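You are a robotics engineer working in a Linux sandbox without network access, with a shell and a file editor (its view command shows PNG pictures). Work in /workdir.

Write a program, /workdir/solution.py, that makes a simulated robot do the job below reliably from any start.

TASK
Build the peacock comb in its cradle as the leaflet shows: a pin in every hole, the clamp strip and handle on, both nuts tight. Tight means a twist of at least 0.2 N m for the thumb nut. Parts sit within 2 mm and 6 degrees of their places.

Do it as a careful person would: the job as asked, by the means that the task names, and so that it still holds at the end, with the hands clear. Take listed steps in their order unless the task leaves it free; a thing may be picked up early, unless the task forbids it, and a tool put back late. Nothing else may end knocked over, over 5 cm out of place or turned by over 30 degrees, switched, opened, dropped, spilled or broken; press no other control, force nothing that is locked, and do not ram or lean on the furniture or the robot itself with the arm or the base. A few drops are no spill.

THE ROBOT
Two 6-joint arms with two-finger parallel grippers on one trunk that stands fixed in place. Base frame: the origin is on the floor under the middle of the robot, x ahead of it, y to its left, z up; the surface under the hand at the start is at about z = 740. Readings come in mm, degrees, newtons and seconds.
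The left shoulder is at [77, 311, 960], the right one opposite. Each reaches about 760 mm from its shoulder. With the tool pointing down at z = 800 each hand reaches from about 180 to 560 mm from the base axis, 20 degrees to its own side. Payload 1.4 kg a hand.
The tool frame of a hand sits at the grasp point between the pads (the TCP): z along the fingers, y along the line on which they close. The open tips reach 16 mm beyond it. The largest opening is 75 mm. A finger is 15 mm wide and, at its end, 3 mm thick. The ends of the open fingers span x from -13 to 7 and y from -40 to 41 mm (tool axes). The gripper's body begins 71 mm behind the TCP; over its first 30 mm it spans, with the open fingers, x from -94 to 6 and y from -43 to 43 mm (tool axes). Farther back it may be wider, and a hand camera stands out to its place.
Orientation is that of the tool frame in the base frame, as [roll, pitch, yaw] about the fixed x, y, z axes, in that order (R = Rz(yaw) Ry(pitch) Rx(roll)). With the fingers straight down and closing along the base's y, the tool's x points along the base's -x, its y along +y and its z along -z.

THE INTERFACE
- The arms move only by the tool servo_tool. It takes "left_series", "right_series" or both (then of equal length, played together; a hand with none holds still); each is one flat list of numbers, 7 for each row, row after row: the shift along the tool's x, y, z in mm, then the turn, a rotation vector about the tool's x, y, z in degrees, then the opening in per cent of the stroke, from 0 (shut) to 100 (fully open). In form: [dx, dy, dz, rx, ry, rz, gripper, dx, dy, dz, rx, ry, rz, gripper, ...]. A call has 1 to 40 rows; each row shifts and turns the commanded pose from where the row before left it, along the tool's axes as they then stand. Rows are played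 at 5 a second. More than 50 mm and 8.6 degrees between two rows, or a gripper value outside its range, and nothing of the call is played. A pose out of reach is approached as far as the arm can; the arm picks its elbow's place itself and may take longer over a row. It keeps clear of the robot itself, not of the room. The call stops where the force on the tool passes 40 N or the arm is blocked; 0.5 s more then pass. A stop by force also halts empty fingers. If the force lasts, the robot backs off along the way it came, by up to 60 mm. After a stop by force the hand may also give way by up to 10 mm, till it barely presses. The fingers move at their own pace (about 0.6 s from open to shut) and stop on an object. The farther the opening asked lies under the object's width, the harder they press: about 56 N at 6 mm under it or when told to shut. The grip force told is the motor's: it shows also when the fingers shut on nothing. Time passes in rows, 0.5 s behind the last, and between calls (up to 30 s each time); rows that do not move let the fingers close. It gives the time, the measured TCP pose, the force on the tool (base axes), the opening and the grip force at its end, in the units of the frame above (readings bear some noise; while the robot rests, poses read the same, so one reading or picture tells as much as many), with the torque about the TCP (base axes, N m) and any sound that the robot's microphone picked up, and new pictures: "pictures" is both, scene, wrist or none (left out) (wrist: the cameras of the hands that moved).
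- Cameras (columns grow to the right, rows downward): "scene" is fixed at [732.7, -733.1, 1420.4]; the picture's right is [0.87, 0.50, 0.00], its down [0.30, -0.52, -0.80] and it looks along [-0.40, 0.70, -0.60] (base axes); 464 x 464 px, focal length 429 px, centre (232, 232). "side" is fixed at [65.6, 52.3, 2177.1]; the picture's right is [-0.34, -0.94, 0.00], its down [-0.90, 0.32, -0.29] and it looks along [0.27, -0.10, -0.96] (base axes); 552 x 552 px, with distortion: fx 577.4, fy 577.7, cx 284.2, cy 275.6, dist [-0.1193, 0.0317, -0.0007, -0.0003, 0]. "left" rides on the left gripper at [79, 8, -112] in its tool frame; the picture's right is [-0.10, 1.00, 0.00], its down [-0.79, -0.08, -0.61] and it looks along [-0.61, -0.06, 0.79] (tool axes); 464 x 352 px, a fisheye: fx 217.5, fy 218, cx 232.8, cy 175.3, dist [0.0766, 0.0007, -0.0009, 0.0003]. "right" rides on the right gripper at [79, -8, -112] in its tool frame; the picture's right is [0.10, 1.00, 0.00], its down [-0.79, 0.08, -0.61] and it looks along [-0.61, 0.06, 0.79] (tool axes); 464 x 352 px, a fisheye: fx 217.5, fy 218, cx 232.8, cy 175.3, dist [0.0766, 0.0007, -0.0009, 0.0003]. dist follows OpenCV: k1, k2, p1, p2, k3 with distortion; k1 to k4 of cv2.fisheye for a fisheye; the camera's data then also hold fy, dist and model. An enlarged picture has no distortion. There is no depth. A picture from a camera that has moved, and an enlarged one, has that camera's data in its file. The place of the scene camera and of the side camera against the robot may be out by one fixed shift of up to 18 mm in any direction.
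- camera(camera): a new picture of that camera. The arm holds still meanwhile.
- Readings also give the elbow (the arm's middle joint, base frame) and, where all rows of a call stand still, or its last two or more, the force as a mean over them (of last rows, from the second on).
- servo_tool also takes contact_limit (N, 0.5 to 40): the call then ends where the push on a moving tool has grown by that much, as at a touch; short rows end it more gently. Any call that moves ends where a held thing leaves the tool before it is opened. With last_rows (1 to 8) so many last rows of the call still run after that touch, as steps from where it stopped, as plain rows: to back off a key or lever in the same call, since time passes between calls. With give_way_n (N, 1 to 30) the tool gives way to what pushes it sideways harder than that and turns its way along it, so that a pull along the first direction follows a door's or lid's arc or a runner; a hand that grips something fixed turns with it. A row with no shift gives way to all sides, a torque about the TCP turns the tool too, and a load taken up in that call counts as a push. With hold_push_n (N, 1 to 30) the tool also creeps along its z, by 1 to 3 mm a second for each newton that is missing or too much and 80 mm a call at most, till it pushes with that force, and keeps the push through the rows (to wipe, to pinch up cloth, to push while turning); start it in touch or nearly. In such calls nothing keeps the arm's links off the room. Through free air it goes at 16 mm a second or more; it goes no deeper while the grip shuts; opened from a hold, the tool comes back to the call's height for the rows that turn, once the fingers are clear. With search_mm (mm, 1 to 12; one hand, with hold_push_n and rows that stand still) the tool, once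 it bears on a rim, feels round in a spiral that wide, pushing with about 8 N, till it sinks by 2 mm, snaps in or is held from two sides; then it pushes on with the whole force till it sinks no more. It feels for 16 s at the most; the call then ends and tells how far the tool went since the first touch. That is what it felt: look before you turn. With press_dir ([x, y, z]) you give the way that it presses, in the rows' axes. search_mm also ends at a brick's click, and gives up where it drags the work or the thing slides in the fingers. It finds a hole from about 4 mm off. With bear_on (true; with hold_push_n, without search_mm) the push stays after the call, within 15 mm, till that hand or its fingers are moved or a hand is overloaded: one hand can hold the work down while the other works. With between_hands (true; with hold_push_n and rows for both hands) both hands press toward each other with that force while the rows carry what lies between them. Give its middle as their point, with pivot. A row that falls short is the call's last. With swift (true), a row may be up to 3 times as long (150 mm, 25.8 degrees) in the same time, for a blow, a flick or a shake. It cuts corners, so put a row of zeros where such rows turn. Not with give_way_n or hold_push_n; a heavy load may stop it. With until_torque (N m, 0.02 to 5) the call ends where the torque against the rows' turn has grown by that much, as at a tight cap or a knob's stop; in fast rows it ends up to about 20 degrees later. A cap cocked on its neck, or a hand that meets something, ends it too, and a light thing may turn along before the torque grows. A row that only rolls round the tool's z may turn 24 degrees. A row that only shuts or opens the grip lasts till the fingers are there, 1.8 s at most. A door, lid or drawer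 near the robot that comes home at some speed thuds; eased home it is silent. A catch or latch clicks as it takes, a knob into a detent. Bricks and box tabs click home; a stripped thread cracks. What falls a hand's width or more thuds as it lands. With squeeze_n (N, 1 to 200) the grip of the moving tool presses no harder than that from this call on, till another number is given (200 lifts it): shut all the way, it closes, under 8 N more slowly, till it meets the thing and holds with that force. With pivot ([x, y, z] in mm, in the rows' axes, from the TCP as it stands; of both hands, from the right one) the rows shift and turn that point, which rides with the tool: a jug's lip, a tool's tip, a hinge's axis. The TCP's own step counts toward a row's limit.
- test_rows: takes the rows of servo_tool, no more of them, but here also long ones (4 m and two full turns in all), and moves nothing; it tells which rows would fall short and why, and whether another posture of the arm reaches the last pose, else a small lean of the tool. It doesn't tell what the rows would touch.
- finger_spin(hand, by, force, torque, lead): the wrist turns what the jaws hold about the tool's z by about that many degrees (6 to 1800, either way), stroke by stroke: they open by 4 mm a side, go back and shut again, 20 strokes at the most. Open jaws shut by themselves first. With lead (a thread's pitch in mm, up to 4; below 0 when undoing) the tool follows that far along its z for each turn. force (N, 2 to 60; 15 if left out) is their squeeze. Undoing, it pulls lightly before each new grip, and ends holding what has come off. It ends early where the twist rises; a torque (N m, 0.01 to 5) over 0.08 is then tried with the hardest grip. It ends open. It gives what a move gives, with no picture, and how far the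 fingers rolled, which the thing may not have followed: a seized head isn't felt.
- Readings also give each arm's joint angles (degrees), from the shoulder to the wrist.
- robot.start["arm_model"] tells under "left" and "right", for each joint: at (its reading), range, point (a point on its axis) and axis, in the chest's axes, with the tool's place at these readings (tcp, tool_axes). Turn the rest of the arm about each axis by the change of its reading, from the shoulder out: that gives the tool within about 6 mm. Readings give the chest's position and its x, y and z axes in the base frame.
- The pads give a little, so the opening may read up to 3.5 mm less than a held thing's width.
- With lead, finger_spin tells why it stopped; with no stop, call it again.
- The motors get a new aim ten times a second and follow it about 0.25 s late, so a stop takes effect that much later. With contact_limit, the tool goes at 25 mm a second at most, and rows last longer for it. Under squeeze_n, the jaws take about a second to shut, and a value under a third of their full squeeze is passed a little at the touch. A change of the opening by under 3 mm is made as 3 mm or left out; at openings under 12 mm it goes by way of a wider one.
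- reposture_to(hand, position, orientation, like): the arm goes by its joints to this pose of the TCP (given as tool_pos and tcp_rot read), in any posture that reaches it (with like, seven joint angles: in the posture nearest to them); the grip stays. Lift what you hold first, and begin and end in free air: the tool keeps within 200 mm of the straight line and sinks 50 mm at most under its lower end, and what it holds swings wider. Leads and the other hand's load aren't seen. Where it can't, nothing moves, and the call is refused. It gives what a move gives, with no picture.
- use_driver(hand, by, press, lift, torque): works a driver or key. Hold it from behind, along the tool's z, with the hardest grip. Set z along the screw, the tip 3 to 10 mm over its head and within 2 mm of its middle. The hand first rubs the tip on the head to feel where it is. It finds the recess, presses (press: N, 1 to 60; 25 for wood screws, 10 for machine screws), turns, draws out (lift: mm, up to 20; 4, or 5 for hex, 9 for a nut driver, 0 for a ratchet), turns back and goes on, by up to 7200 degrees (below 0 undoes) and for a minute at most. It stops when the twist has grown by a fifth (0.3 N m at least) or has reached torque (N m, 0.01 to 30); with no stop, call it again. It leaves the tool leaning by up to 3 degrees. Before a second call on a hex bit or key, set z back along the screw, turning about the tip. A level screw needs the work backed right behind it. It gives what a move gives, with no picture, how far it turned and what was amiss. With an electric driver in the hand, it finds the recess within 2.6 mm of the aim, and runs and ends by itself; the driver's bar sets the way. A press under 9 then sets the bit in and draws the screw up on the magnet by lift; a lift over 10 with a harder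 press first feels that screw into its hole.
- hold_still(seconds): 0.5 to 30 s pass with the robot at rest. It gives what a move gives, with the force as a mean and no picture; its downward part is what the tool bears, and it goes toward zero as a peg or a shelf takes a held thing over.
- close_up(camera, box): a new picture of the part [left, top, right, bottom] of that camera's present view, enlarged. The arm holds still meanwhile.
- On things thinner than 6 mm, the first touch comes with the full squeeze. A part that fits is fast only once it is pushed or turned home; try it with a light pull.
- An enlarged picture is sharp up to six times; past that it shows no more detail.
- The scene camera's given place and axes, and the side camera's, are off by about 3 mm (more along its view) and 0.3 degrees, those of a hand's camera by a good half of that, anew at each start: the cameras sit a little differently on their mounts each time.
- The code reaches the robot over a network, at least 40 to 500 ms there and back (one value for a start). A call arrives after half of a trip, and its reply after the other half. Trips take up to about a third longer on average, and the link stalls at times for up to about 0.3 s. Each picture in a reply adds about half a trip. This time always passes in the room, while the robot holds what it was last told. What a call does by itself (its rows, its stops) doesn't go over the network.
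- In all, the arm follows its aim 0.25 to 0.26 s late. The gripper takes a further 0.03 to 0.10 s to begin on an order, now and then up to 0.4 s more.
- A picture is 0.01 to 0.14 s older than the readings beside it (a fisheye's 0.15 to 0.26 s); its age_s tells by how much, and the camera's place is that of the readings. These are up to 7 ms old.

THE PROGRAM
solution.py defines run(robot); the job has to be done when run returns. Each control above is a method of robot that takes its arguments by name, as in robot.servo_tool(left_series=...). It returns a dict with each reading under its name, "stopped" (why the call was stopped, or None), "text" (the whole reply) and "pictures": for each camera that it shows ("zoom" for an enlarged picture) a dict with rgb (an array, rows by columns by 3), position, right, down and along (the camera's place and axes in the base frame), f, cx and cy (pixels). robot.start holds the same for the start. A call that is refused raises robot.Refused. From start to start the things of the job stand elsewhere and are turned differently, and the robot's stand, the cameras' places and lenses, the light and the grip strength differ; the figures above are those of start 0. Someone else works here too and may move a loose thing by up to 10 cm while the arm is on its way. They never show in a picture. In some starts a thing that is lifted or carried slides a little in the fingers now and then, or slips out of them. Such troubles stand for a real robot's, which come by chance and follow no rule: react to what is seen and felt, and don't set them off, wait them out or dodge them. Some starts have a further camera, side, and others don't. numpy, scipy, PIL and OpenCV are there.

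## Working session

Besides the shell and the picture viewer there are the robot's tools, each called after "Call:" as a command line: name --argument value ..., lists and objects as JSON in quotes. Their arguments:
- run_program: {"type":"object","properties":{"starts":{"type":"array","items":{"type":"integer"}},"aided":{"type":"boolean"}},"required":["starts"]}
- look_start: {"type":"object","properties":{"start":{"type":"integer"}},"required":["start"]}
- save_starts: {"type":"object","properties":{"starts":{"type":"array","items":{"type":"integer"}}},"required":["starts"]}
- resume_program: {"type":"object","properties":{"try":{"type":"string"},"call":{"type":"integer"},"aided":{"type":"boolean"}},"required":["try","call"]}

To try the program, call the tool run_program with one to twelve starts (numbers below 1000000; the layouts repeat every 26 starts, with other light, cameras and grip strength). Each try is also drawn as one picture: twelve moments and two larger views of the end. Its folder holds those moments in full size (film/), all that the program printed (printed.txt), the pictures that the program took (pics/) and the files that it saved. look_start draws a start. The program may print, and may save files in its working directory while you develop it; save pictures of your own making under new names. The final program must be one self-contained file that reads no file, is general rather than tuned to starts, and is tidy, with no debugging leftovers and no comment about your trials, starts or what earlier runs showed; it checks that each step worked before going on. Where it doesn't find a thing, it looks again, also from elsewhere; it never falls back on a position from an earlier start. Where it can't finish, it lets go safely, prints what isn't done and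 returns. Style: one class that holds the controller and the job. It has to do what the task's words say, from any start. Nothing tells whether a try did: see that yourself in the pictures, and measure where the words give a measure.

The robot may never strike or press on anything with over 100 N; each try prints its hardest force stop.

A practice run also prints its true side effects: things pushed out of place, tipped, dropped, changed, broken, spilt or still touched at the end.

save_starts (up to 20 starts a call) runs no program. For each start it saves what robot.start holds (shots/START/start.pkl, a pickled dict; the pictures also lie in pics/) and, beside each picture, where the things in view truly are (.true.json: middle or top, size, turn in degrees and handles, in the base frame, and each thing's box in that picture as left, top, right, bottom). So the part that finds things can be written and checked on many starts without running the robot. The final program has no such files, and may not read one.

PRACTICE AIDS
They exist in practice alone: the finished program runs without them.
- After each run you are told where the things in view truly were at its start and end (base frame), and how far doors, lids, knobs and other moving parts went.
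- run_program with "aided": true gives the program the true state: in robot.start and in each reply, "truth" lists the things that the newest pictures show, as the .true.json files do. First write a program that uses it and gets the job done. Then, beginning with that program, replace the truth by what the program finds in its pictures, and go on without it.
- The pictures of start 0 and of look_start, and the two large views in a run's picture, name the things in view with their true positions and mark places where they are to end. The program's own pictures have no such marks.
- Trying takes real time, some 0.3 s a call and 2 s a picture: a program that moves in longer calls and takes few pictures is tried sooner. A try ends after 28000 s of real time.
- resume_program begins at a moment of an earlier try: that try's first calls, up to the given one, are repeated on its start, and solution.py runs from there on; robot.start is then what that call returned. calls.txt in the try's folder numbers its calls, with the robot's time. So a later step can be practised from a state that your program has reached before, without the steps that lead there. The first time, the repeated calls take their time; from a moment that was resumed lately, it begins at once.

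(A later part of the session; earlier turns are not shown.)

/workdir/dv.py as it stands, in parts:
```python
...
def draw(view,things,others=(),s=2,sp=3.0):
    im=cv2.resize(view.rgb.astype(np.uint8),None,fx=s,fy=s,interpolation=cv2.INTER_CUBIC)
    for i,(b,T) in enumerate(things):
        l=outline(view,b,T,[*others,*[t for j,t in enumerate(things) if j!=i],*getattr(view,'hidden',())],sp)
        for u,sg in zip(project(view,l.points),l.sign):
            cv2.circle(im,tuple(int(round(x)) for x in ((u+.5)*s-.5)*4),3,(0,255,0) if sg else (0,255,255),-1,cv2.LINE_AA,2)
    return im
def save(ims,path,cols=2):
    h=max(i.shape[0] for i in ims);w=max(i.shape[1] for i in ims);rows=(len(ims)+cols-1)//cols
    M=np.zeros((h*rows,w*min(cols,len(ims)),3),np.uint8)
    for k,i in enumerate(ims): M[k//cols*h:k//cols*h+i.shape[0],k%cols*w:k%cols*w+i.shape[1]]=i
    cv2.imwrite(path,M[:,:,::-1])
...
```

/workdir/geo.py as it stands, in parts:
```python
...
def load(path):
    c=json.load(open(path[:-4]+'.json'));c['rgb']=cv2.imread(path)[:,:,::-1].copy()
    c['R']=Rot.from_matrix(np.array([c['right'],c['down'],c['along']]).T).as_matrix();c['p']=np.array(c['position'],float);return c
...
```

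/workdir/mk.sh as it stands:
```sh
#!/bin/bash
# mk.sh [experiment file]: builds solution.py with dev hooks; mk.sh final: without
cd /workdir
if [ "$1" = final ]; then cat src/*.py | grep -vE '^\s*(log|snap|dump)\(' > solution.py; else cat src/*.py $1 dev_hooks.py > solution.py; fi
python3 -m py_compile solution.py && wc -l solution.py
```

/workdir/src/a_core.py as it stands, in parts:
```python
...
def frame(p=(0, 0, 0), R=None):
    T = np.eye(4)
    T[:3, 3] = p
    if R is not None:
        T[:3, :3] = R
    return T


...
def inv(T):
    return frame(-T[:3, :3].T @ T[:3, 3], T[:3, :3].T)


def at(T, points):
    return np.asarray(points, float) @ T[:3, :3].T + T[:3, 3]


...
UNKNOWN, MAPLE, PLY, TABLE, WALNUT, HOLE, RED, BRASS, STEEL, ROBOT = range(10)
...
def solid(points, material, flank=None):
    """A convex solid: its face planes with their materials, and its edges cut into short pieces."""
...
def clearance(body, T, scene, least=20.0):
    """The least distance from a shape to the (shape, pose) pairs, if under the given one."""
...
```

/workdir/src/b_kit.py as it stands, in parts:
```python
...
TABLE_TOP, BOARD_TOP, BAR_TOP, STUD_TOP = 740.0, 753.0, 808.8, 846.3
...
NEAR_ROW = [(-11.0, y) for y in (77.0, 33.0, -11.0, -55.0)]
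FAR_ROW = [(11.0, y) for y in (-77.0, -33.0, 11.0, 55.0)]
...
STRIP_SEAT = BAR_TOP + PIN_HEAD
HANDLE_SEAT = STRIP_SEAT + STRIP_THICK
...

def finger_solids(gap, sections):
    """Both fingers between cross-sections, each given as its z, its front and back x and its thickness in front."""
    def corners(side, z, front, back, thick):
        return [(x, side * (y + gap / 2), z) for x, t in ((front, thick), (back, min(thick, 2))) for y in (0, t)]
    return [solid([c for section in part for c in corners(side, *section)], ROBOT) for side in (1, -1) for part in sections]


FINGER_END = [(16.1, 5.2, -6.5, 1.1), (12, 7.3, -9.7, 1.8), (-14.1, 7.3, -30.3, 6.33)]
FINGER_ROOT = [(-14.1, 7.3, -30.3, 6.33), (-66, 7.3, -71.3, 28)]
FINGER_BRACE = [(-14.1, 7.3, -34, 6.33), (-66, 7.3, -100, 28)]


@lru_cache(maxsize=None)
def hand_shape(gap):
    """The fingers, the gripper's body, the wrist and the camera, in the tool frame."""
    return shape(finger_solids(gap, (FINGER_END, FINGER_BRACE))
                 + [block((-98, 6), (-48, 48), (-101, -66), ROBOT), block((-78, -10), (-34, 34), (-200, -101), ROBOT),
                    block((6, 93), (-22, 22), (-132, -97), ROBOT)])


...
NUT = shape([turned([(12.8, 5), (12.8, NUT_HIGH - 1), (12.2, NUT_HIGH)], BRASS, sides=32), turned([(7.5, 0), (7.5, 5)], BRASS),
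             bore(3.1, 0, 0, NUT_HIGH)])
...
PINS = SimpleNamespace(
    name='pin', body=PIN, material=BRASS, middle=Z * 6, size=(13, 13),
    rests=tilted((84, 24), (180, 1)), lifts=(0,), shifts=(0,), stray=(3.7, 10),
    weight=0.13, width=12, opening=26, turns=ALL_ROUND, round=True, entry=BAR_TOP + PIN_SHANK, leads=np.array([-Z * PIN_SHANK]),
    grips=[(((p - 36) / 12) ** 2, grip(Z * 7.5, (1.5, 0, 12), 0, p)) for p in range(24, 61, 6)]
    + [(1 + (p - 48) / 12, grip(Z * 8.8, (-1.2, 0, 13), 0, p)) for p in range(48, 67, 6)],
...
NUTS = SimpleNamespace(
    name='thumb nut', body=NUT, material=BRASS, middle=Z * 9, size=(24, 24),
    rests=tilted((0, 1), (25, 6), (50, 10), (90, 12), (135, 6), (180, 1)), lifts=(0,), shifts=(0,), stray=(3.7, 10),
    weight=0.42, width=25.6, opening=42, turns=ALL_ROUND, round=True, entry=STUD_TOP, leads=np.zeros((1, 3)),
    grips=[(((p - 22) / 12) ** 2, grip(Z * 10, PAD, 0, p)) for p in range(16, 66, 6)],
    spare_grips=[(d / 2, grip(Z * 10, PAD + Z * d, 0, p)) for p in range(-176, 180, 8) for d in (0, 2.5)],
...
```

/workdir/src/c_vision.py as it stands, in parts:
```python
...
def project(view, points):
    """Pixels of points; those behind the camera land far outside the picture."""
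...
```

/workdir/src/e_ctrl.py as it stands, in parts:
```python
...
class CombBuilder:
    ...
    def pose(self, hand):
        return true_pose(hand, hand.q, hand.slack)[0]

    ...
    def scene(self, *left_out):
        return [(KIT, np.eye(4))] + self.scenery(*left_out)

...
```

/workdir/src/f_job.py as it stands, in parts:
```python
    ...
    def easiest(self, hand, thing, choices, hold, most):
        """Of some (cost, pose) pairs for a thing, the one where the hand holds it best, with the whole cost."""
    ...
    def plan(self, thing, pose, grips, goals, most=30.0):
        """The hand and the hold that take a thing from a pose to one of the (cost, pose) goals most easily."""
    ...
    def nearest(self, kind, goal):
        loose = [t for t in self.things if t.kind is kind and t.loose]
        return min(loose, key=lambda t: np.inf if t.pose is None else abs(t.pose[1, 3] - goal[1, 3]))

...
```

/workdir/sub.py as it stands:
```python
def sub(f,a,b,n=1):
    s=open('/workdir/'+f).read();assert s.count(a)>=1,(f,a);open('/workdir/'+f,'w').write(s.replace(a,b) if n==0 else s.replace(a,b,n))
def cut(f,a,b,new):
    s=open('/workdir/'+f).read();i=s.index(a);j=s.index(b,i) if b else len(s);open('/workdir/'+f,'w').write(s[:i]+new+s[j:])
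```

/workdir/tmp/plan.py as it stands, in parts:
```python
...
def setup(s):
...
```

```bash
cd /workdir; cat > tmp/hand1.py <<'EOF'
exec(open('/workdir/dv.py').read())
H=pickle.load(open('/workdir/runs/036_start0/hand.pkl','rb'));ims=[]
for rgb,c,T,gap in H:
    v=SimpleNamespace(**c);v.rgb=(255*(rgb/255.)**0.55).astype(np.float32);v.hidden=[]
    im=draw(v,[(hand_shape(round(gap)),T)],s=1.4,sp=4)
    for p in [(-90.4,37.2,-53.3),(-90.4,-37.2,-53.3)]:
        u=project(v,at(T,np.array([p])))[0]*1.4;cv2.circle(im,(int(u[0]),int(u[1])),4,(255,0,0),-1)
    ims.append(im);print(at(inv(T),v.pose[:3,3]))
save(ims,'/workdir/tmp/m.jpg',3)
EOF
python3 tmp/hand1.py
```

```text
[ -33.15 -431.33  -53.45]
[ 118.05 -387.05 -159.81]
[ -81.56 -367.43  221.72]
[ 366.33 -173.7  -159.97]
[-218.72 -316.12  209.77]
```

View /workdir/tmp/m.jpg

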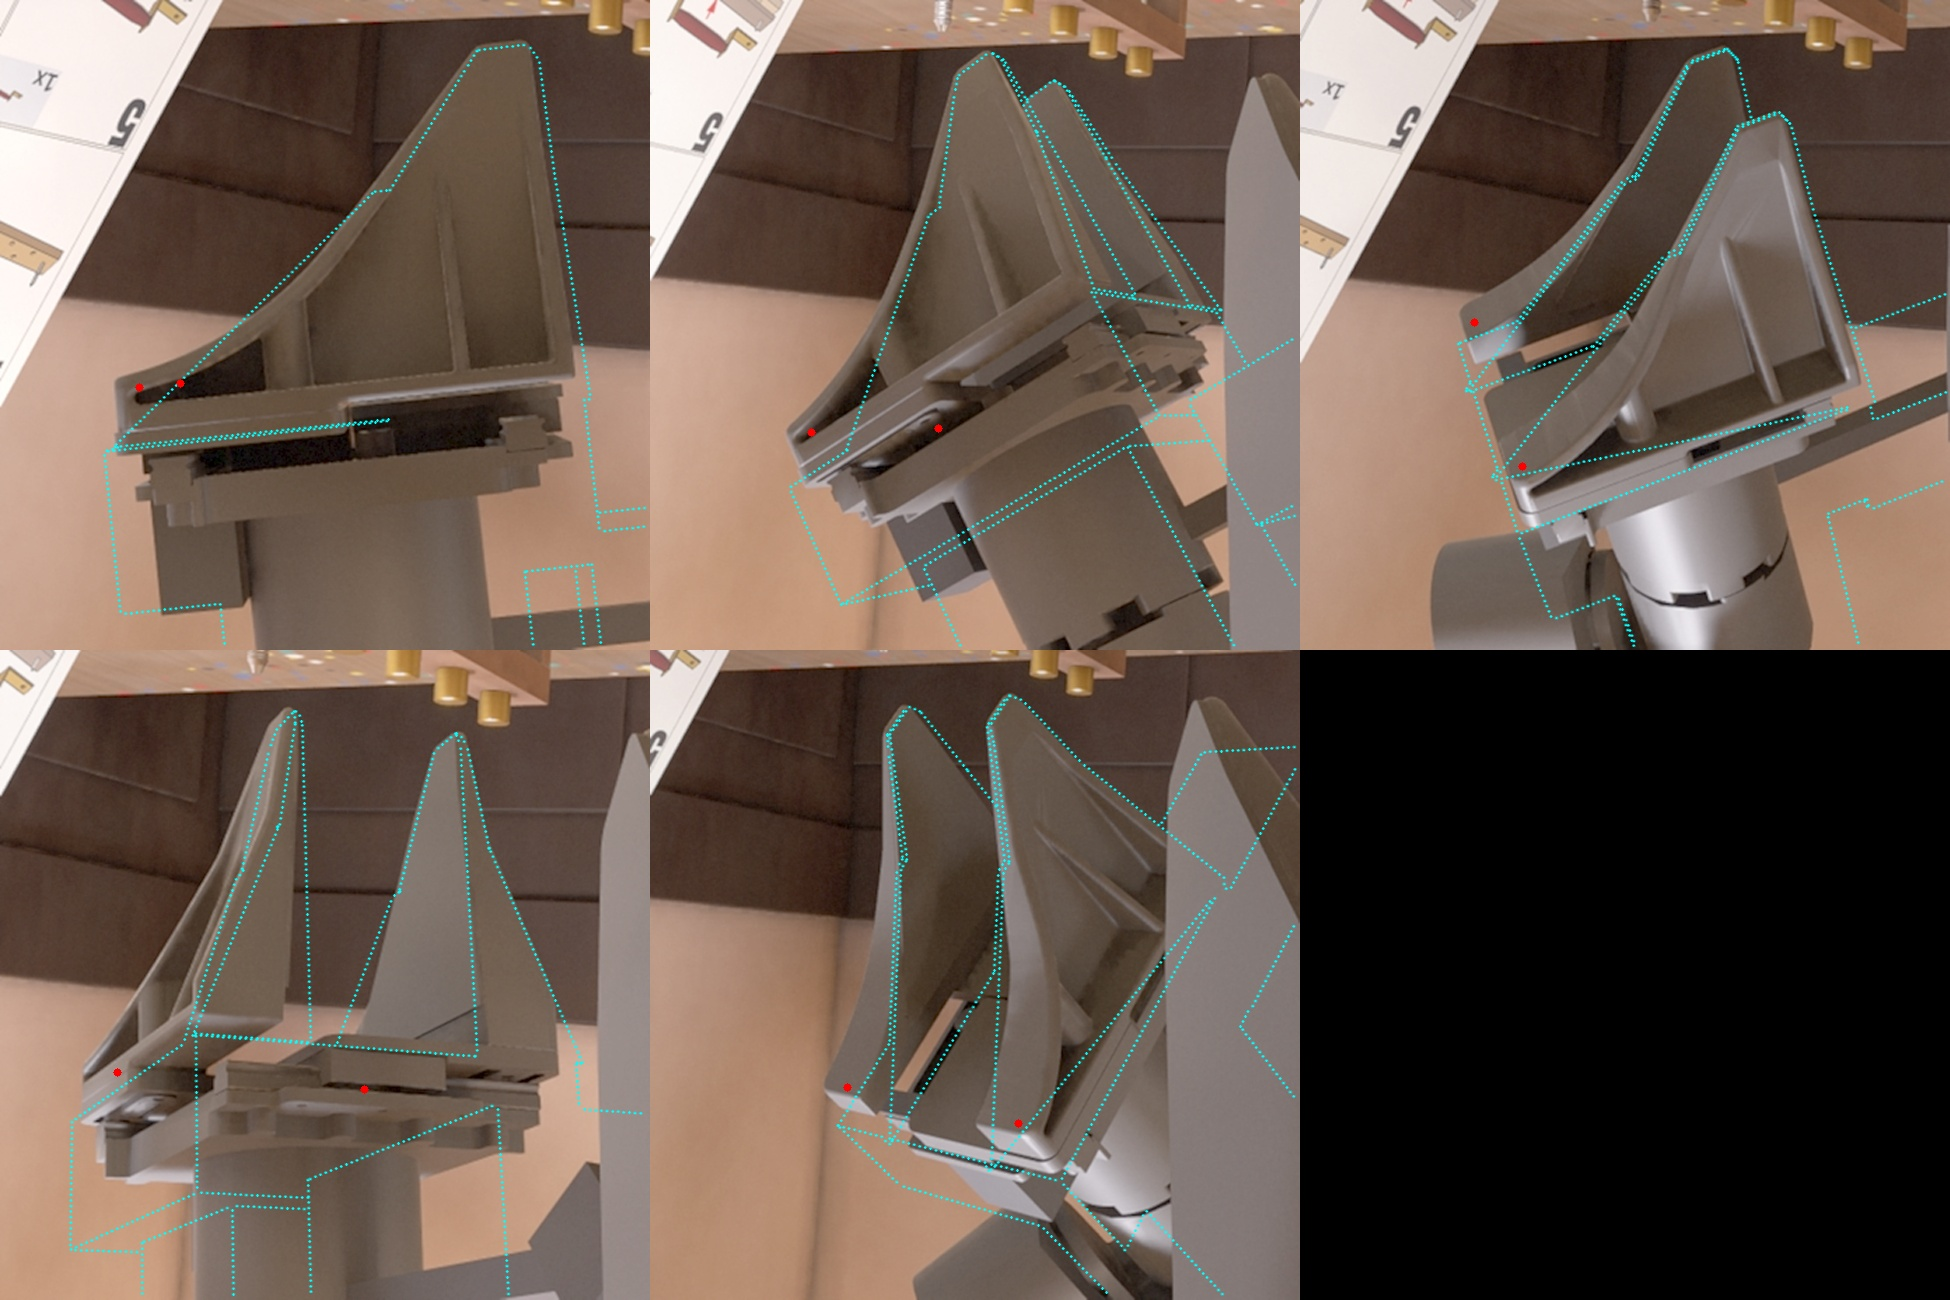

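```bash
cd /workdir; python3 - <<'EOF'
exec(open('sub.py').read())
f='src/b_kit.py'
cut(f,'def finger_solids(','@lru_cache','''def finger_solids(gap, sections):
    """Both fingers between cross-sections, each given as its z, its front and back x and its thickness at these."""
    def corners(side, z, front, back, *thickness):
        return [(x, side * (y + gap / 2), z) for x, thick in zip((front, back), thickness) for y in (0, thick)]
    return [solid([c for section in part for c in corners(side, *section)], ROBOT) for side in (1, -1) for part in sections]


FINGER_END = [(16.1, 5.2, -6.5, 1.1, 1.1), (12, 7.3, -9.7, 1.8, 1.8), (-14.1, 7.3, -30.3, 6.33, 2)]
FINGER_ROOT = [FINGER_END[-1], (-66, 7.3, -71.3, 28, 2)]
FINGER_WAIST = [(-14.1, 7.3, -32, 6.33, 6), (-38, 7.3, -58, 16, 13)]
FINGER_HEEL = [FINGER_WAIST[-1], (-52, 7.3, -96, 22, 20), (-68, 7.3, -96, 25, 23)]


''')
sub(f,'(FINGER_END, FINGER_BRACE)','(FINGER_END, FINGER_WAIST, FINGER_HEEL)')
EOF
sed -i 's/s=1.4/s=1.1/; s/\*1.4;/*1.1;/' tmp/hand1.py; python3 tmp/hand1.py >/dev/null
```

```text
(no output)
```

View /workdir/tmp/m.jpg

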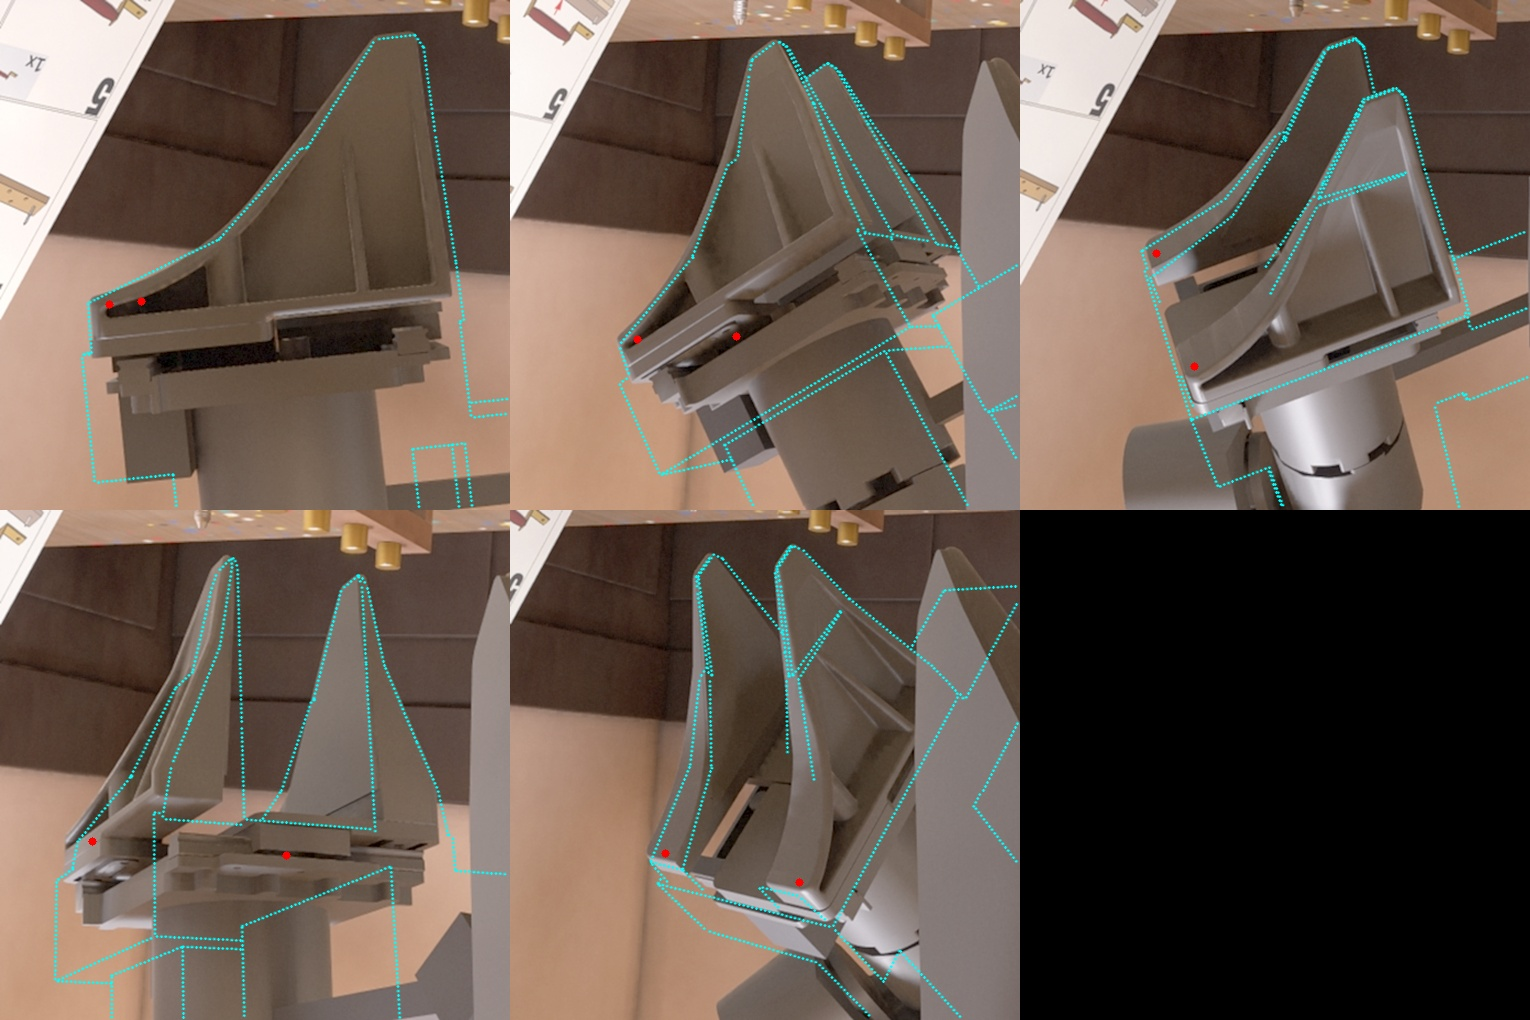

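```bash
cd /workdir; ./mk.sh; cat tmp/plan.py; cat tmp/rnd.py; (time python3 tmp/plan.py pchts 0 5 2 9) 2>&1 | cut -c1-190
```

```text
1630 solution.py
import json,pickle,glob,time,sys
exec(''.join(open(f).read() for f in sorted(glob.glob('/workdir/src/*.py'))))
np.set_printoptions(precision=2,suppress=True,linewidth=220)
log=print
def snap(*a): pass
def setup(s):
    st=pickle.load(open('/workdir/shots/%d/start.pkl'%s,'rb'));b=CombBuilder(SimpleNamespace(start=st))
    tr={}
    for f in glob.glob('/workdir/shots/%d/pics/*true.json'%s):
        j=json.load(open(f))
        for t in (j if isinstance(j,list) else j['things']): tr[(t['name'],tuple(t['centre']))]=t
    y0=[t for t in tr.values() if t['name']=='clamp strip'][0]['centre'][1]-200
    for h in b.hands: h.to_kit=frame((-511,-y0,0))
    b.things[0].pose=frame((-105,200,761));k=2
    for t in tr.values():
        c=np.array(t['centre'])-(511,y0,0)
        if t['name']=='comb handle':
            R=spin(Z*(t['yaw']+90))@spin(Y*t['tilt']*(t['tilt']>10)*SG);b.things[1].pose=frame(c-R@(Z*22),R)
        if t['name']=='thumb nut':
            R=spin(-Y*t['tilt']);b.things[k].pose=frame(c-R@(Z*7.5),R);k+=1
    if s==1: b.things[1].pose=pickle.load(open('/workdir/tmp/h1.pkl','rb'))
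    return b,y0
SG=1
def show(tag,w,t0):
    if not w: print('  ',tag,'NONE','%.1fs'%(time.time()-t0));return
    print('  ',tag,w.hand.name,'%.1f'%w.cost,'pick',(w.start@w.hold)[:3,2],'put',(w.goal@w.hold)[:3,2],'x',(w.start@w.hold)[:3,0].round(1),(w.goal@w.hold)[:3,0].round(1),'at',w.goal[:3,3].round(),w.goal[:3,2],'%.1fs'%(time.time()-t0))
if __name__=='__main__':
  for s in map(int,sys.argv[2:]):
    b,y0=setup(s);print('START',s,y0)
    for hole in NEAR_ROW+FAR_ROW:
        g=frame((*hole,BAR_TOP));t=b.nearest(PINS,g)
        if 'p' in sys.argv[1]:
            t0=time.time();show('pin %d'%t.pose[1,3],b.plan_direct(t,t.pose,g),t0)
        t.pose=g;t.loose=False
    for K,g in ((STRIPS,frame(Z*STRIP_SEAT)),(HANDLES,frame(Z*HANDLE_SEAT)),(NUTS,frame((0,108,838))),(NUTS,frame((0,-108,838)))):
        t=b.nearest(K,g)
        if t.pose is None: print('  missing',K.name);continue
        if K.name[0] in sys.argv[1]:
          for k in range(3):
            t0=time.time();w=b.plan_direct(t,t.pose,g);show('%s %s tilt %.0f'%(K.name,t.pose[:2,3].round(),np.arccos(t.pose[2,2])/DEG),w,t0)
            if w and w.cost<=5: break
            direct=w
            t0=time.time()
            try: w=b.plan_detour(t,g,direct.cost-3 if direct else 60)
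            except Unfinished as e: print('   FAIL',e,time.time()-t0);break
            show('  detour',w,t0)
            if not w: break
            P=w.goal
            if P[2,2]>0.85: R=spin(Z*np.arctan2(-P[0,1],P[1,1])/DEG);t.pose=lying(K,R,np.r_[at(P,K.middle)[:2],753])
            else: t.pose=P
        t.pose=g;t.loose=False
        if K is NUTS and 's' in sys.argv[1]:
            t.pose=frame(g[:3,3]*(1,1,0)+Z*NUT_SEAT);t0=time.time();b.sweep(b.hands[int(g[1,3]<0)],t);print('   %.1fs'%(time.time()-t0))
exec(open('tmp/plan.py').read().split("if __name__")[0])
which,seed,n=sys.argv[1],int(sys.argv[2]),int(sys.argv[3]);rng=np.random.default_rng(seed)
def settle(K,P):
    tilt=np.arccos(np.clip(P[2,2],-1,1))/DEG
    if K is PINS: to=84
    elif K is NUTS: to=0 if tilt<36 else 43 if tilt<70 else 90 if tilt<140 else 180
    elif K is HANDLES: to=0 if tilt<20 else 90
    else: to=0
    ax=unit(np.cross(Z,P[:3,2]));R=spin(ax*(to-tilt))@P[:3,:3]
    return lying(K,R,np.r_[at(P,K.middle)[:2],753])
for it in range(n):
    s=[0,5,9,3][it%4];b,y0=setup(s)
    K=dict(p=PINS,c=STRIPS,h=HANDLES,t=NUTS)[which]
    goal=dict(p=frame((*(NEAR_ROW+FAR_ROW)[rng.integers(8)],BAR_TOP)),c=frame(Z*STRIP_SEAT),h=frame(Z*HANDLE_SEAT),t=frame((0,rng.choice([-108,108]),838)))[which]
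    if which!='p':
        for hole in NEAR_ROW+FAR_ROW:
            g=frame((*hole,BAR_TOP));t=b.nearest(PINS,g);t.pose=g;t.loose=False
    if which in 'ht': b.things[0].pose=frame(Z*STRIP_SEAT)
    if which=='t': b.things[1].pose=frame(Z*HANDLE_SEAT)
    t=b.nearest(K,goal)
    while 1:
        tilt=dict(p=84,c=0,h=rng.choice([0,90,-90]),t=rng.choice([0,0,43,90,180]))[which]
        yaw=rng.uniform(0,360) if K.round else rng.uniform(-60,60)
        xy=np.array([rng.uniform(-200,100 if K.round else -40),rng.uniform(-380,380)]) if which!='c' else np.array([-105,200])+rng.uniform(-70,70,2)
        P=lying(K,spin(Z*yaw)@spin(Y*tilt),np.r_[xy,ground(xy)])
        if clearance(K.body,frame(Z*1.5)@P,b.scene(t))>1: break
    t.pose=P;out=[]
    for k in range(4):
        way=direct=b.plan_direct(t,t.pose,goal)
        if direct is None or direct.cost>5: way=b.plan_detour(t,goal,direct.cost-3 if direct else 60) or direct
        if way is None: out.append('FAIL');break
        out.append('%s%s %.1f'%('direct ' if way is direct else 'lay%d '%(np.arccos(np.clip(way.goal[2,2],-1,1))/DEG),way.hand.name[0],way.cost))
        if way is direct: break
        t.pose=settle(K,way.goal)
    print('y0',y0,'xy',xy.round(),'tilt',tilt,'yaw %.0f'%yaw,'goal',goal[:2,3],out,flush=True)
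/workdir/tmp/plan.py:40: RuntimeWarning: invalid value encountered in arccos
  t0=time.time();w=b.plan_direct(t,t.pose,g);show('%s %s tilt %.0f'%(K.name,t.pose[:2,3].round(),np.arccos(t.pose[2,2])/DEG),w,t0)
START 0 -20.0
   pin 200 left 0.9 pick [ 0.57 -0.15 -0.81] put [ 0.51 -0.29 -0.81] x [-0.8  0.2 -0.6] [-0.7  0.4 -0.6] at [-11.  77. 809.] [0. 0. 1.] 1.1s
   pin 242 left 0.9 pick [ 0.57 -0.15 -0.81] put [ 0.51 -0.29 -0.81] x [-0.8  0.2 -0.6] [-0.7  0.4 -0.6] at [-11.  33. 809.] [0. 0. 1.] 1.1s
   pin -200 right 0.9 pick [ 0.57  0.15 -0.81] put [ 0.51  0.29 -0.81] x [-0.8 -0.2 -0.6] [-0.7 -0.4 -0.6] at [-11. -11. 809.] [0. 0. 1.] 1.1s
   pin -242 right 0.9 pick [ 0.59  0.   -0.81] put [ 0.51  0.29 -0.81] x [-0.8  0.  -0.6] [-0.7 -0.4 -0.6] at [-11. -55. 809.] [0. 0. 1.] 1.0s
   pin -284 right 0.9 pick [ 0.59  0.   -0.81] put [ 0.57  0.15 -0.81] x [-0.8  0.  -0.6] [-0.8 -0.2 -0.6] at [ 11. -77. 809.] [0. 0. 1.] 1.0s
   pin -326 right 0.9 pick [ 0.59  0.   -0.81] put [ 0.51  0.29 -0.81] x [-0.8  0.  -0.6] [-0.7 -0.4 -0.6] at [ 11. -33. 809.] [0. 0. 1.] 1.0s
   pin 284 left 0.9 pick [ 0.59  0.   -0.81] put [ 0.51 -0.29 -0.81] x [-0.8  0.  -0.6] [-0.7  0.4 -0.6] at [ 11.  11. 809.] [0. 0. 1.] 1.1s
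   pin 326 left 0.9 pick [ 0.59  0.   -0.81] put [ 0.51 -0.29 -0.81] x [-0.8  0.  -0.6] [-0.7  0.4 -0.6] at [ 11.  55. 809.] [0. 0. 1.] 1.0s
   clamp strip [-105.  200.] tilt 0 right 4.7 pick [-0.    0.67 -0.74] put [-0.    0.67 -0.74] x [ 0.  -0.7 -0.7] [ 0.  -0.7 -0.7] at [  0.   0. 821.] [0. 0. 1.] 1.5s
   handle [-105. -200.] tilt 0 right 2.1 pick [ 0.24  0.41 -0.88] put [ 0.24  0.41 -0.88] x [ 0.1 -0.9 -0.4] [ 0.1 -0.9 -0.4] at [  0.   0. 829.] [0. 0. 1.] 0.9s
   thumb nut [-83. -46.] tilt 0 left 0.3 pick [ 0.33 -0.33 -0.88] put [ 0.41 -0.23 -0.88] x [-0.6  0.6 -0.5] [-0.8  0.4 -0.5] at [  0. 108. 838.] [0. 0. 1.] 1.3s
SWEEP left 5.0893651655475445 17 [ 0.37  0.29 -0.88]
   1.0s
   thumb nut [ -55. -172.] tilt 0 right 0.0 pick [ 0.36  0.1  -0.93] put [ 0.36  0.1  -0.93] x [-0.9 -0.2 -0.4] [-0.9 -0.2 -0.4] at [   0. -108.  838.] [0. 0. 1.] 0.3s
SWEEP right 5.819319977823528 17 [ 0.03  0.37 -0.93]
   1.1s
START 5 -70.0
   pin 200 left 0.9 pick [ 0.57 -0.15 -0.81] put [ 0.51 -0.29 -0.81] x [-0.8  0.2 -0.6] [-0.7  0.4 -0.6] at [-11.  77. 809.] [0. 0. 1.] 1.2s
   pin 242 left 0.9 pick [ 0.57 -0.15 -0.81] put [ 0.51 -0.29 -0.81] x [-0.8  0.2 -0.6] [-0.7  0.4 -0.6] at [-11.  33. 809.] [0. 0. 1.] 1.2s
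   pin -200 right 0.9 pick [ 0.59  0.   -0.81] put [ 0.51  0.29 -0.81] x [-0.8  0.  -0.6] [-0.7 -0.4 -0.6] at [-11. -11. 809.] [0. 0. 1.] 1.0s
   pin -242 right 0.9 pick [ 0.59  0.   -0.81] put [ 0.57  0.15 -0.81] x [-0.8  0.  -0.6] [-0.8 -0.2 -0.6] at [-11. -55. 809.] [0. 0. 1.] 1.0s
   pin -284 right 0.9 pick [ 0.59  0.   -0.81] put [ 0.57  0.15 -0.81] x [-0.8  0.  -0.6] [-0.8 -0.2 -0.6] at [ 11. -77. 809.] [0. 0. 1.] 1.0s
   pin -326 right 0.9 pick [ 0.57 -0.15 -0.81] put [ 0.51  0.29 -0.81] x [-0.8  0.2 -0.6] [-0.7 -0.4 -0.6] at [ 11. -33. 809.] [0. 0. 1.] 1.0s
   pin 284 left 1.2 pick [ 0.65 -0.17 -0.74] put [ 0.47 -0.47 -0.74] x [-0.7  0.2 -0.7] [-0.5  0.5 -0.7] at [ 11.  11. 809.] [0. 0. 1.] 1.7s
   pin 326 left 0.9 pick [ 0.59  0.   -0.81] put [ 0.51 -0.29 -0.81] x [-0.8  0.  -0.6] [-0.7  0.4 -0.6] at [ 11.  55. 809.] [0. 0. 1.] 1.0s
   clamp strip [-105.  200.] tilt 0 right 2.9 pick [-0.    0.59 -0.81] put [-0.    0.59 -0.81] x [ 0.  -0.8 -0.6] [ 0.  -0.8 -0.6] at [  0.   0. 821.] [0. 0. 1.] 0.7s
   handle [-175. -221.] tilt 0 right 1.9 pick [ 0.36  0.31 -0.88] put [ 0.24  0.41 -0.88] x [-0.2 -0.9 -0.4] [ 0.1 -0.9 -0.4] at [  0.   0. 829.] [0. 0. 1.] 0.6s
   thumb nut [-188.  133.] tilt 90 NONE 0.0s
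     detour right 1.5 pick [ 0.17  0.   -0.98] put [-0.   -0.45 -0.89] x [-1.   0.  -0.2] [-0.  -0.9  0.5] at [-105.  -83.  761.] [-0.  -0.8  0.6] 14.6s
   thumb nut [-105.  -83.] tilt 53 right 3.1 pick [ 0.14  0.34 -0.93] put [ 0.48  0.28 -0.83] x [-0.2  0.9  0.3] [-0.7 -0.4 -0.6] at [  0. 108. 838.] [0. 0. 1.] 0.6s
SWEEP left 3.6830701890601594 13 [ 0.45  0.14 -0.88]
   1.0s
   thumb nut [-42. 188.] tilt 0 right 1.6 pick [ 0.4   0.4  -0.83] put [ 0.54  0.14 -0.83] x [-0.6 -0.6 -0.6] [-0.8 -0.2 -0.6] at [   0. -108.  838.] [0. 0. 1.] 1.5s
SWEEP right 6.244364046241256 18 [ 0.02  0.37 -0.93]
   1.1s
START 2 30.0
   pin 200 left 0.9 pick [ 0.57 -0.15 -0.81] put [ 0.51 -0.29 -0.81] x [-0.8  0.2 -0.6] [-0.7  0.4 -0.6] at [-11.  77. 809.] [0. 0. 1.] 1.0s
   pin 242 left 0.9 pick [ 0.59  0.   -0.81] put [ 0.51 -0.29 -0.81] x [-0.8  0.  -0.6] [-0.7  0.4 -0.6] at [-11.  33. 809.] [0. 0. 1.] 1.0s
   pin -200 right 0.9 pick [ 0.57  0.15 -0.81] put [ 0.51  0.29 -0.81] x [-0.8 -0.2 -0.6] [-0.7 -0.4 -0.6] at [-11. -11. 809.] [0. 0. 1.] 1.2s
   pin -242 right 0.9 pick [ 0.57  0.15 -0.81] put [ 0.51  0.29 -0.81] x [-0.8 -0.2 -0.6] [-0.7 -0.4 -0.6] at [-11. -55. 809.] [0. 0. 1.] 1.0s
   pin -284 right 0.9 pick [ 0.59  0.   -0.81] put [ 0.57  0.15 -0.81] x [-0.8  0.  -0.6] [-0.8 -0.2 -0.6] at [ 11. -77. 809.] [0. 0. 1.] 1.0s
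   pin -326 right 0.9 pick [ 0.59  0.   -0.81] put [ 0.51  0.29 -0.81] x [-0.8  0.  -0.6] [-0.7 -0.4 -0.6] at [ 11. -33. 809.] [0. 0. 1.] 1.0s
   pin 284 left 0.9 pick [ 0.59  0.   -0.81] put [ 0.51 -0.29 -0.81] x [-0.8  0.  -0.6] [-0.7  0.4 -0.6] at [ 11.  11. 809.] [0. 0. 1.] 1.0s
   pin 326 left 0.9 pick [ 0.59  0.   -0.81] put [ 0.51 -0.29 -0.81] x [-0.8  0.  -0.6] [-0.7  0.4 -0.6] at [ 11.  55. 809.] [0. 0. 1.] 1.0s
   clamp strip [-105.  200.] tilt 0 left 4.4 pick [ 0.   -0.59 -0.81] put [ 0.   -0.59 -0.81] x [-0.   0.8 -0.6] [-0.   0.8 -0.6] at [  0.   0. 821.] [0. 0. 1.] 1.2s
   handle [ -75. -235.] tilt nan right 2.3 pick [ 0.32  0.44 -0.84] put [ 0.22  0.5  -0.84] x [-0.1 -0.9 -0.5] [ 0.1 -0.9 -0.5] at [  0.   0. 829.] [0. 0. 1.] 1.1s
   thumb nut [-49. -55.] tilt 0 left 2.8 pick [ 0.64  0.   -0.77] put [ 0.62 -0.17 -0.77] x [-0.8  0.  -0.6] [-0.7  0.2 -0.6] at [  0. 108. 838.] [0. 0. 1.] 3.9s
SWEEP left 5.913635604634989 17 [ 0.27  0.26 -0.93]
   1.0s
   thumb nut [-151. -147.] tilt 0 right 0.3 pick [ 0.41  0.23 -0.88] put [ 0.41  0.23 -0.88] x [-0.8 -0.4 -0.5] [-0.8 -0.4 -0.5] at [   0. -108.  838.] [0. 0. 1.] 1.1s
SWEEP right 4.868713436061146 17 [-0.    0.47 -0.88]
   1.0s
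START 9 80.0
   pin 200 left 0.9 pick [ 0.59  0.   -0.81] put [ 0.57 -0.15 -0.81] x [-0.8  0.  -0.6] [-0.8  0.2 -0.6] at [-11.  77. 809.] [0. 0. 1.] 1.0s
   pin 242 left 0.9 pick [ 0.59  0.   -0.81] put [ 0.51 -0.29 -0.81] x [-0.8  0.  -0.6] [-0.7  0.4 -0.6] at [-11.  33. 809.] [0. 0. 1.] 1.0s
   pin -200 right 1.1 pick [ 0.57  0.15 -0.81] put [ 0.42  0.42 -0.81] x [-0.8 -0.2 -0.6] [-0.6 -0.6 -0.6] at [-11. -11. 809.] [0. 0. 1.] 1.8s
   pin -242 right 0.9 pick [ 0.57  0.15 -0.81] put [ 0.51  0.29 -0.81] x [-0.8 -0.2 -0.6] [-0.7 -0.4 -0.6] at [-11. -55. 809.] [0. 0. 1.] 1.0s
   pin -284 right 1.0 pick [ 0.57  0.15 -0.81] put [ 0.57  0.15 -0.81] x [-0.8 -0.2 -0.6] [-0.8 -0.2 -0.6] at [ 11. -77. 809.] [0. 0. 1.] 1.0s
   pin -326 right 1.2 pick [ 0.67  0.   -0.74] put [ 0.58  0.33 -0.74] x [-0.7  0.  -0.7] [-0.6 -0.4 -0.7] at [ 11. -33. 809.] [0. 0. 1.] 1.6s
   pin 284 left 0.9 pick [ 0.57  0.15 -0.81] put [ 0.51 -0.29 -0.81] x [-0.8 -0.2 -0.6] [-0.7  0.4 -0.6] at [ 11.  11. 809.] [0. 0. 1.] 1.0s
   pin 326 left 0.9 pick [ 0.57  0.15 -0.81] put [ 0.57 -0.15 -0.81] x [-0.8 -0.2 -0.6] [-0.8  0.2 -0.6] at [ 11.  55. 809.] [0. 0. 1.] 1.0s
   clamp strip [-105.  200.] tilt 0 left 3.4 pick [ 0.   -0.5  -0.87] put [ 0.   -0.5  -0.87] x [-0.   0.9 -0.5] [-0.   0.9 -0.5] at [  0.   0. 821.] [0. 0. 1.] 0.7s
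   handle [ -66. -315.] tilt 0 right 3.4 pick [ 0.67  0.29 -0.68] put [ 0.68  0.26 -0.68] x [ 0.2 -1.  -0.2] [ 0.2 -1.  -0.2] at [  0.   0. 829.] [0. 0. 1.] 2.0s
   thumb nut [-194.   -1.] tilt 0 NONE 0.3s
     detour left 0.8 pick [ 0.14  0.   -0.99] put [ 0.14  0.   -0.99] x [-1.   0.  -0.1] [-1.   0.  -0.1] at [-105.  180.  754.] [0. 0. 1.] 11.8s
   thumb nut [-105.  180.] tilt 0 left 0.0 pick [ 0.37  0.   -0.93] put [ 0.36 -0.1  -0.93] x [-0.9  0.  -0.4] [-0.9  0.2 -0.4] at [  0. 108. 838.] [0. 0. 1.] 0.3s
SWEEP left 6.28238815624959 18 [ 0.24  0.29 -0.93]
   1.0s
   thumb nut [-175.  234.] tilt 0 left 1.9 pick [ 0.48  0.28 -0.83] put [ 0.48 -0.28 -0.83] x [-0.7 -0.4 -0.6] [-0.7  0.4 -0.6] at [   0. -108.  838.] [0. 0. 1.] 1.3s
SWEEP right 3.40892722202084 13 [ 0.09  0.46 -0.88]
   1.2s

real	1m29.993s
user	1m29.155s
sys	0m0.071s
```

```bash
cd /workdir; cat > tmp/cover.py <<'EOF'
exec(open('tmp/plan.py').read().split("if __name__")[0])
s,sg=int(sys.argv[1]),int(sys.argv[2])
b,y0=setup(s)
for hole in NEAR_ROW+FAR_ROW:
    g=frame((*hole,BAR_TOP));t=b.nearest(PINS,g);t.pose=g;t.loose=False
b.things[0].pose=frame(Z*STRIP_SEAT);b.things[1].pose=frame(Z*HANDLE_SEAT);b.things[3].pose=None;t=b.things[2]
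holds=sorted(NUTS.grips+[g for g in NUTS.spare_grips if g[1][2,2]<-0.15 and g[0]==0],key=lambda g:g[0])
print('y0',y0)
for x in (-50,-40,-30,-20,-10,0,20,50,80):
    row=''
    for y in range(0,400*sg,30*sg):
        t.pose=P=frame((x,y,753))
        if clearance(NUT,frame(Z*1.5)@P,b.scene(t))<0.5: row+='  #';continue
        starts=[(0,P@frame(R=R)) for R in NUTS.turns];best=99
        for c,hold in holds:
            for h in b.hands:
                cost,S=b.easiest(h,t,starts,hold,min(best,30))
                if S is not None: best=cost
            if best<4: break
        row+='%3d'%best if best<99 else '  -'
    print('%4d'%x,row,flush=True)
EOF
(timeout 560 python3 tmp/cover.py 0 -1 > tmp/c1.txt &  timeout 560 python3 tmp/cover.py 9 1 > tmp/c2.txt; wait); cat tmp/c1.txt tmp/c2.txt; grep -h "MOVED thumb" runs/02[789]_*/dev.txt runs/034_*/dev.txt | wc -l; grep -B12 "MISHAP" runs/034_start59/dev.txt | grep -E "PLAN|MOVED" | cut -c1-100
```

```text
y0 -20.0
 -50   2  1  1  1  0  0  0  0  0  0  0  0  0  0
 -40   2  1  1  #  #  0  0  0  0  0  0  0  0  0
 -30   2  2  3  #  #  0  0  0  0  0  0  0  0  0
 -20   #  -  #  #  #  1  0  0  0  0  0  0  0  0
 -10   #  -  #  #  #  -  1  0  0  0  0  0  0  0
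   0   -  #  #  #  #  -  #  0  0  0  0  -  #  0
  20   #  #  -  #  #  1  #  1  1  1  1  #  #  0
  50   -  -  -  5  3 14  1  5  4  4  4  5  0  0
  80   -  8 11  3  2  1  1  0  0  0  0  0  0  1
y0 80.0
 -50   1  1  1  1  0  0  0  0  0  0  0  0  0  0
 -40   1  1  1  #  #  0  0  0  0  0  0  0  0  0
 -30   3  4  0  #  #  0  0  0  0  0  0  0  0  0
 -20   #  #  -  #  #  1  0  0  0  0  0  0  0  0
 -10   #  #  -  #  #  -  1  0  0  0  0  0  0  0
   0   -  #  #  #  #  -  #  0  0  0  0  -  #  0
  20   #  -  #  #  #  1  #  1  1  2  1  #  #  0
  50   -  -  -  2  1  5  1  4  4  5  6  8  0  0
  80   7  4  4  2  1  0  0  0  0  0  0  1  1  3
118
PLAN thumb nut direct right 0.2899338691610042 [ 0.44  0.14 -0.89] [ 0.41  0.23 -0.88] [   0. -108. 
      MOVED thumb nut [403.0, -262.0, 760.0] 55.0 0
```

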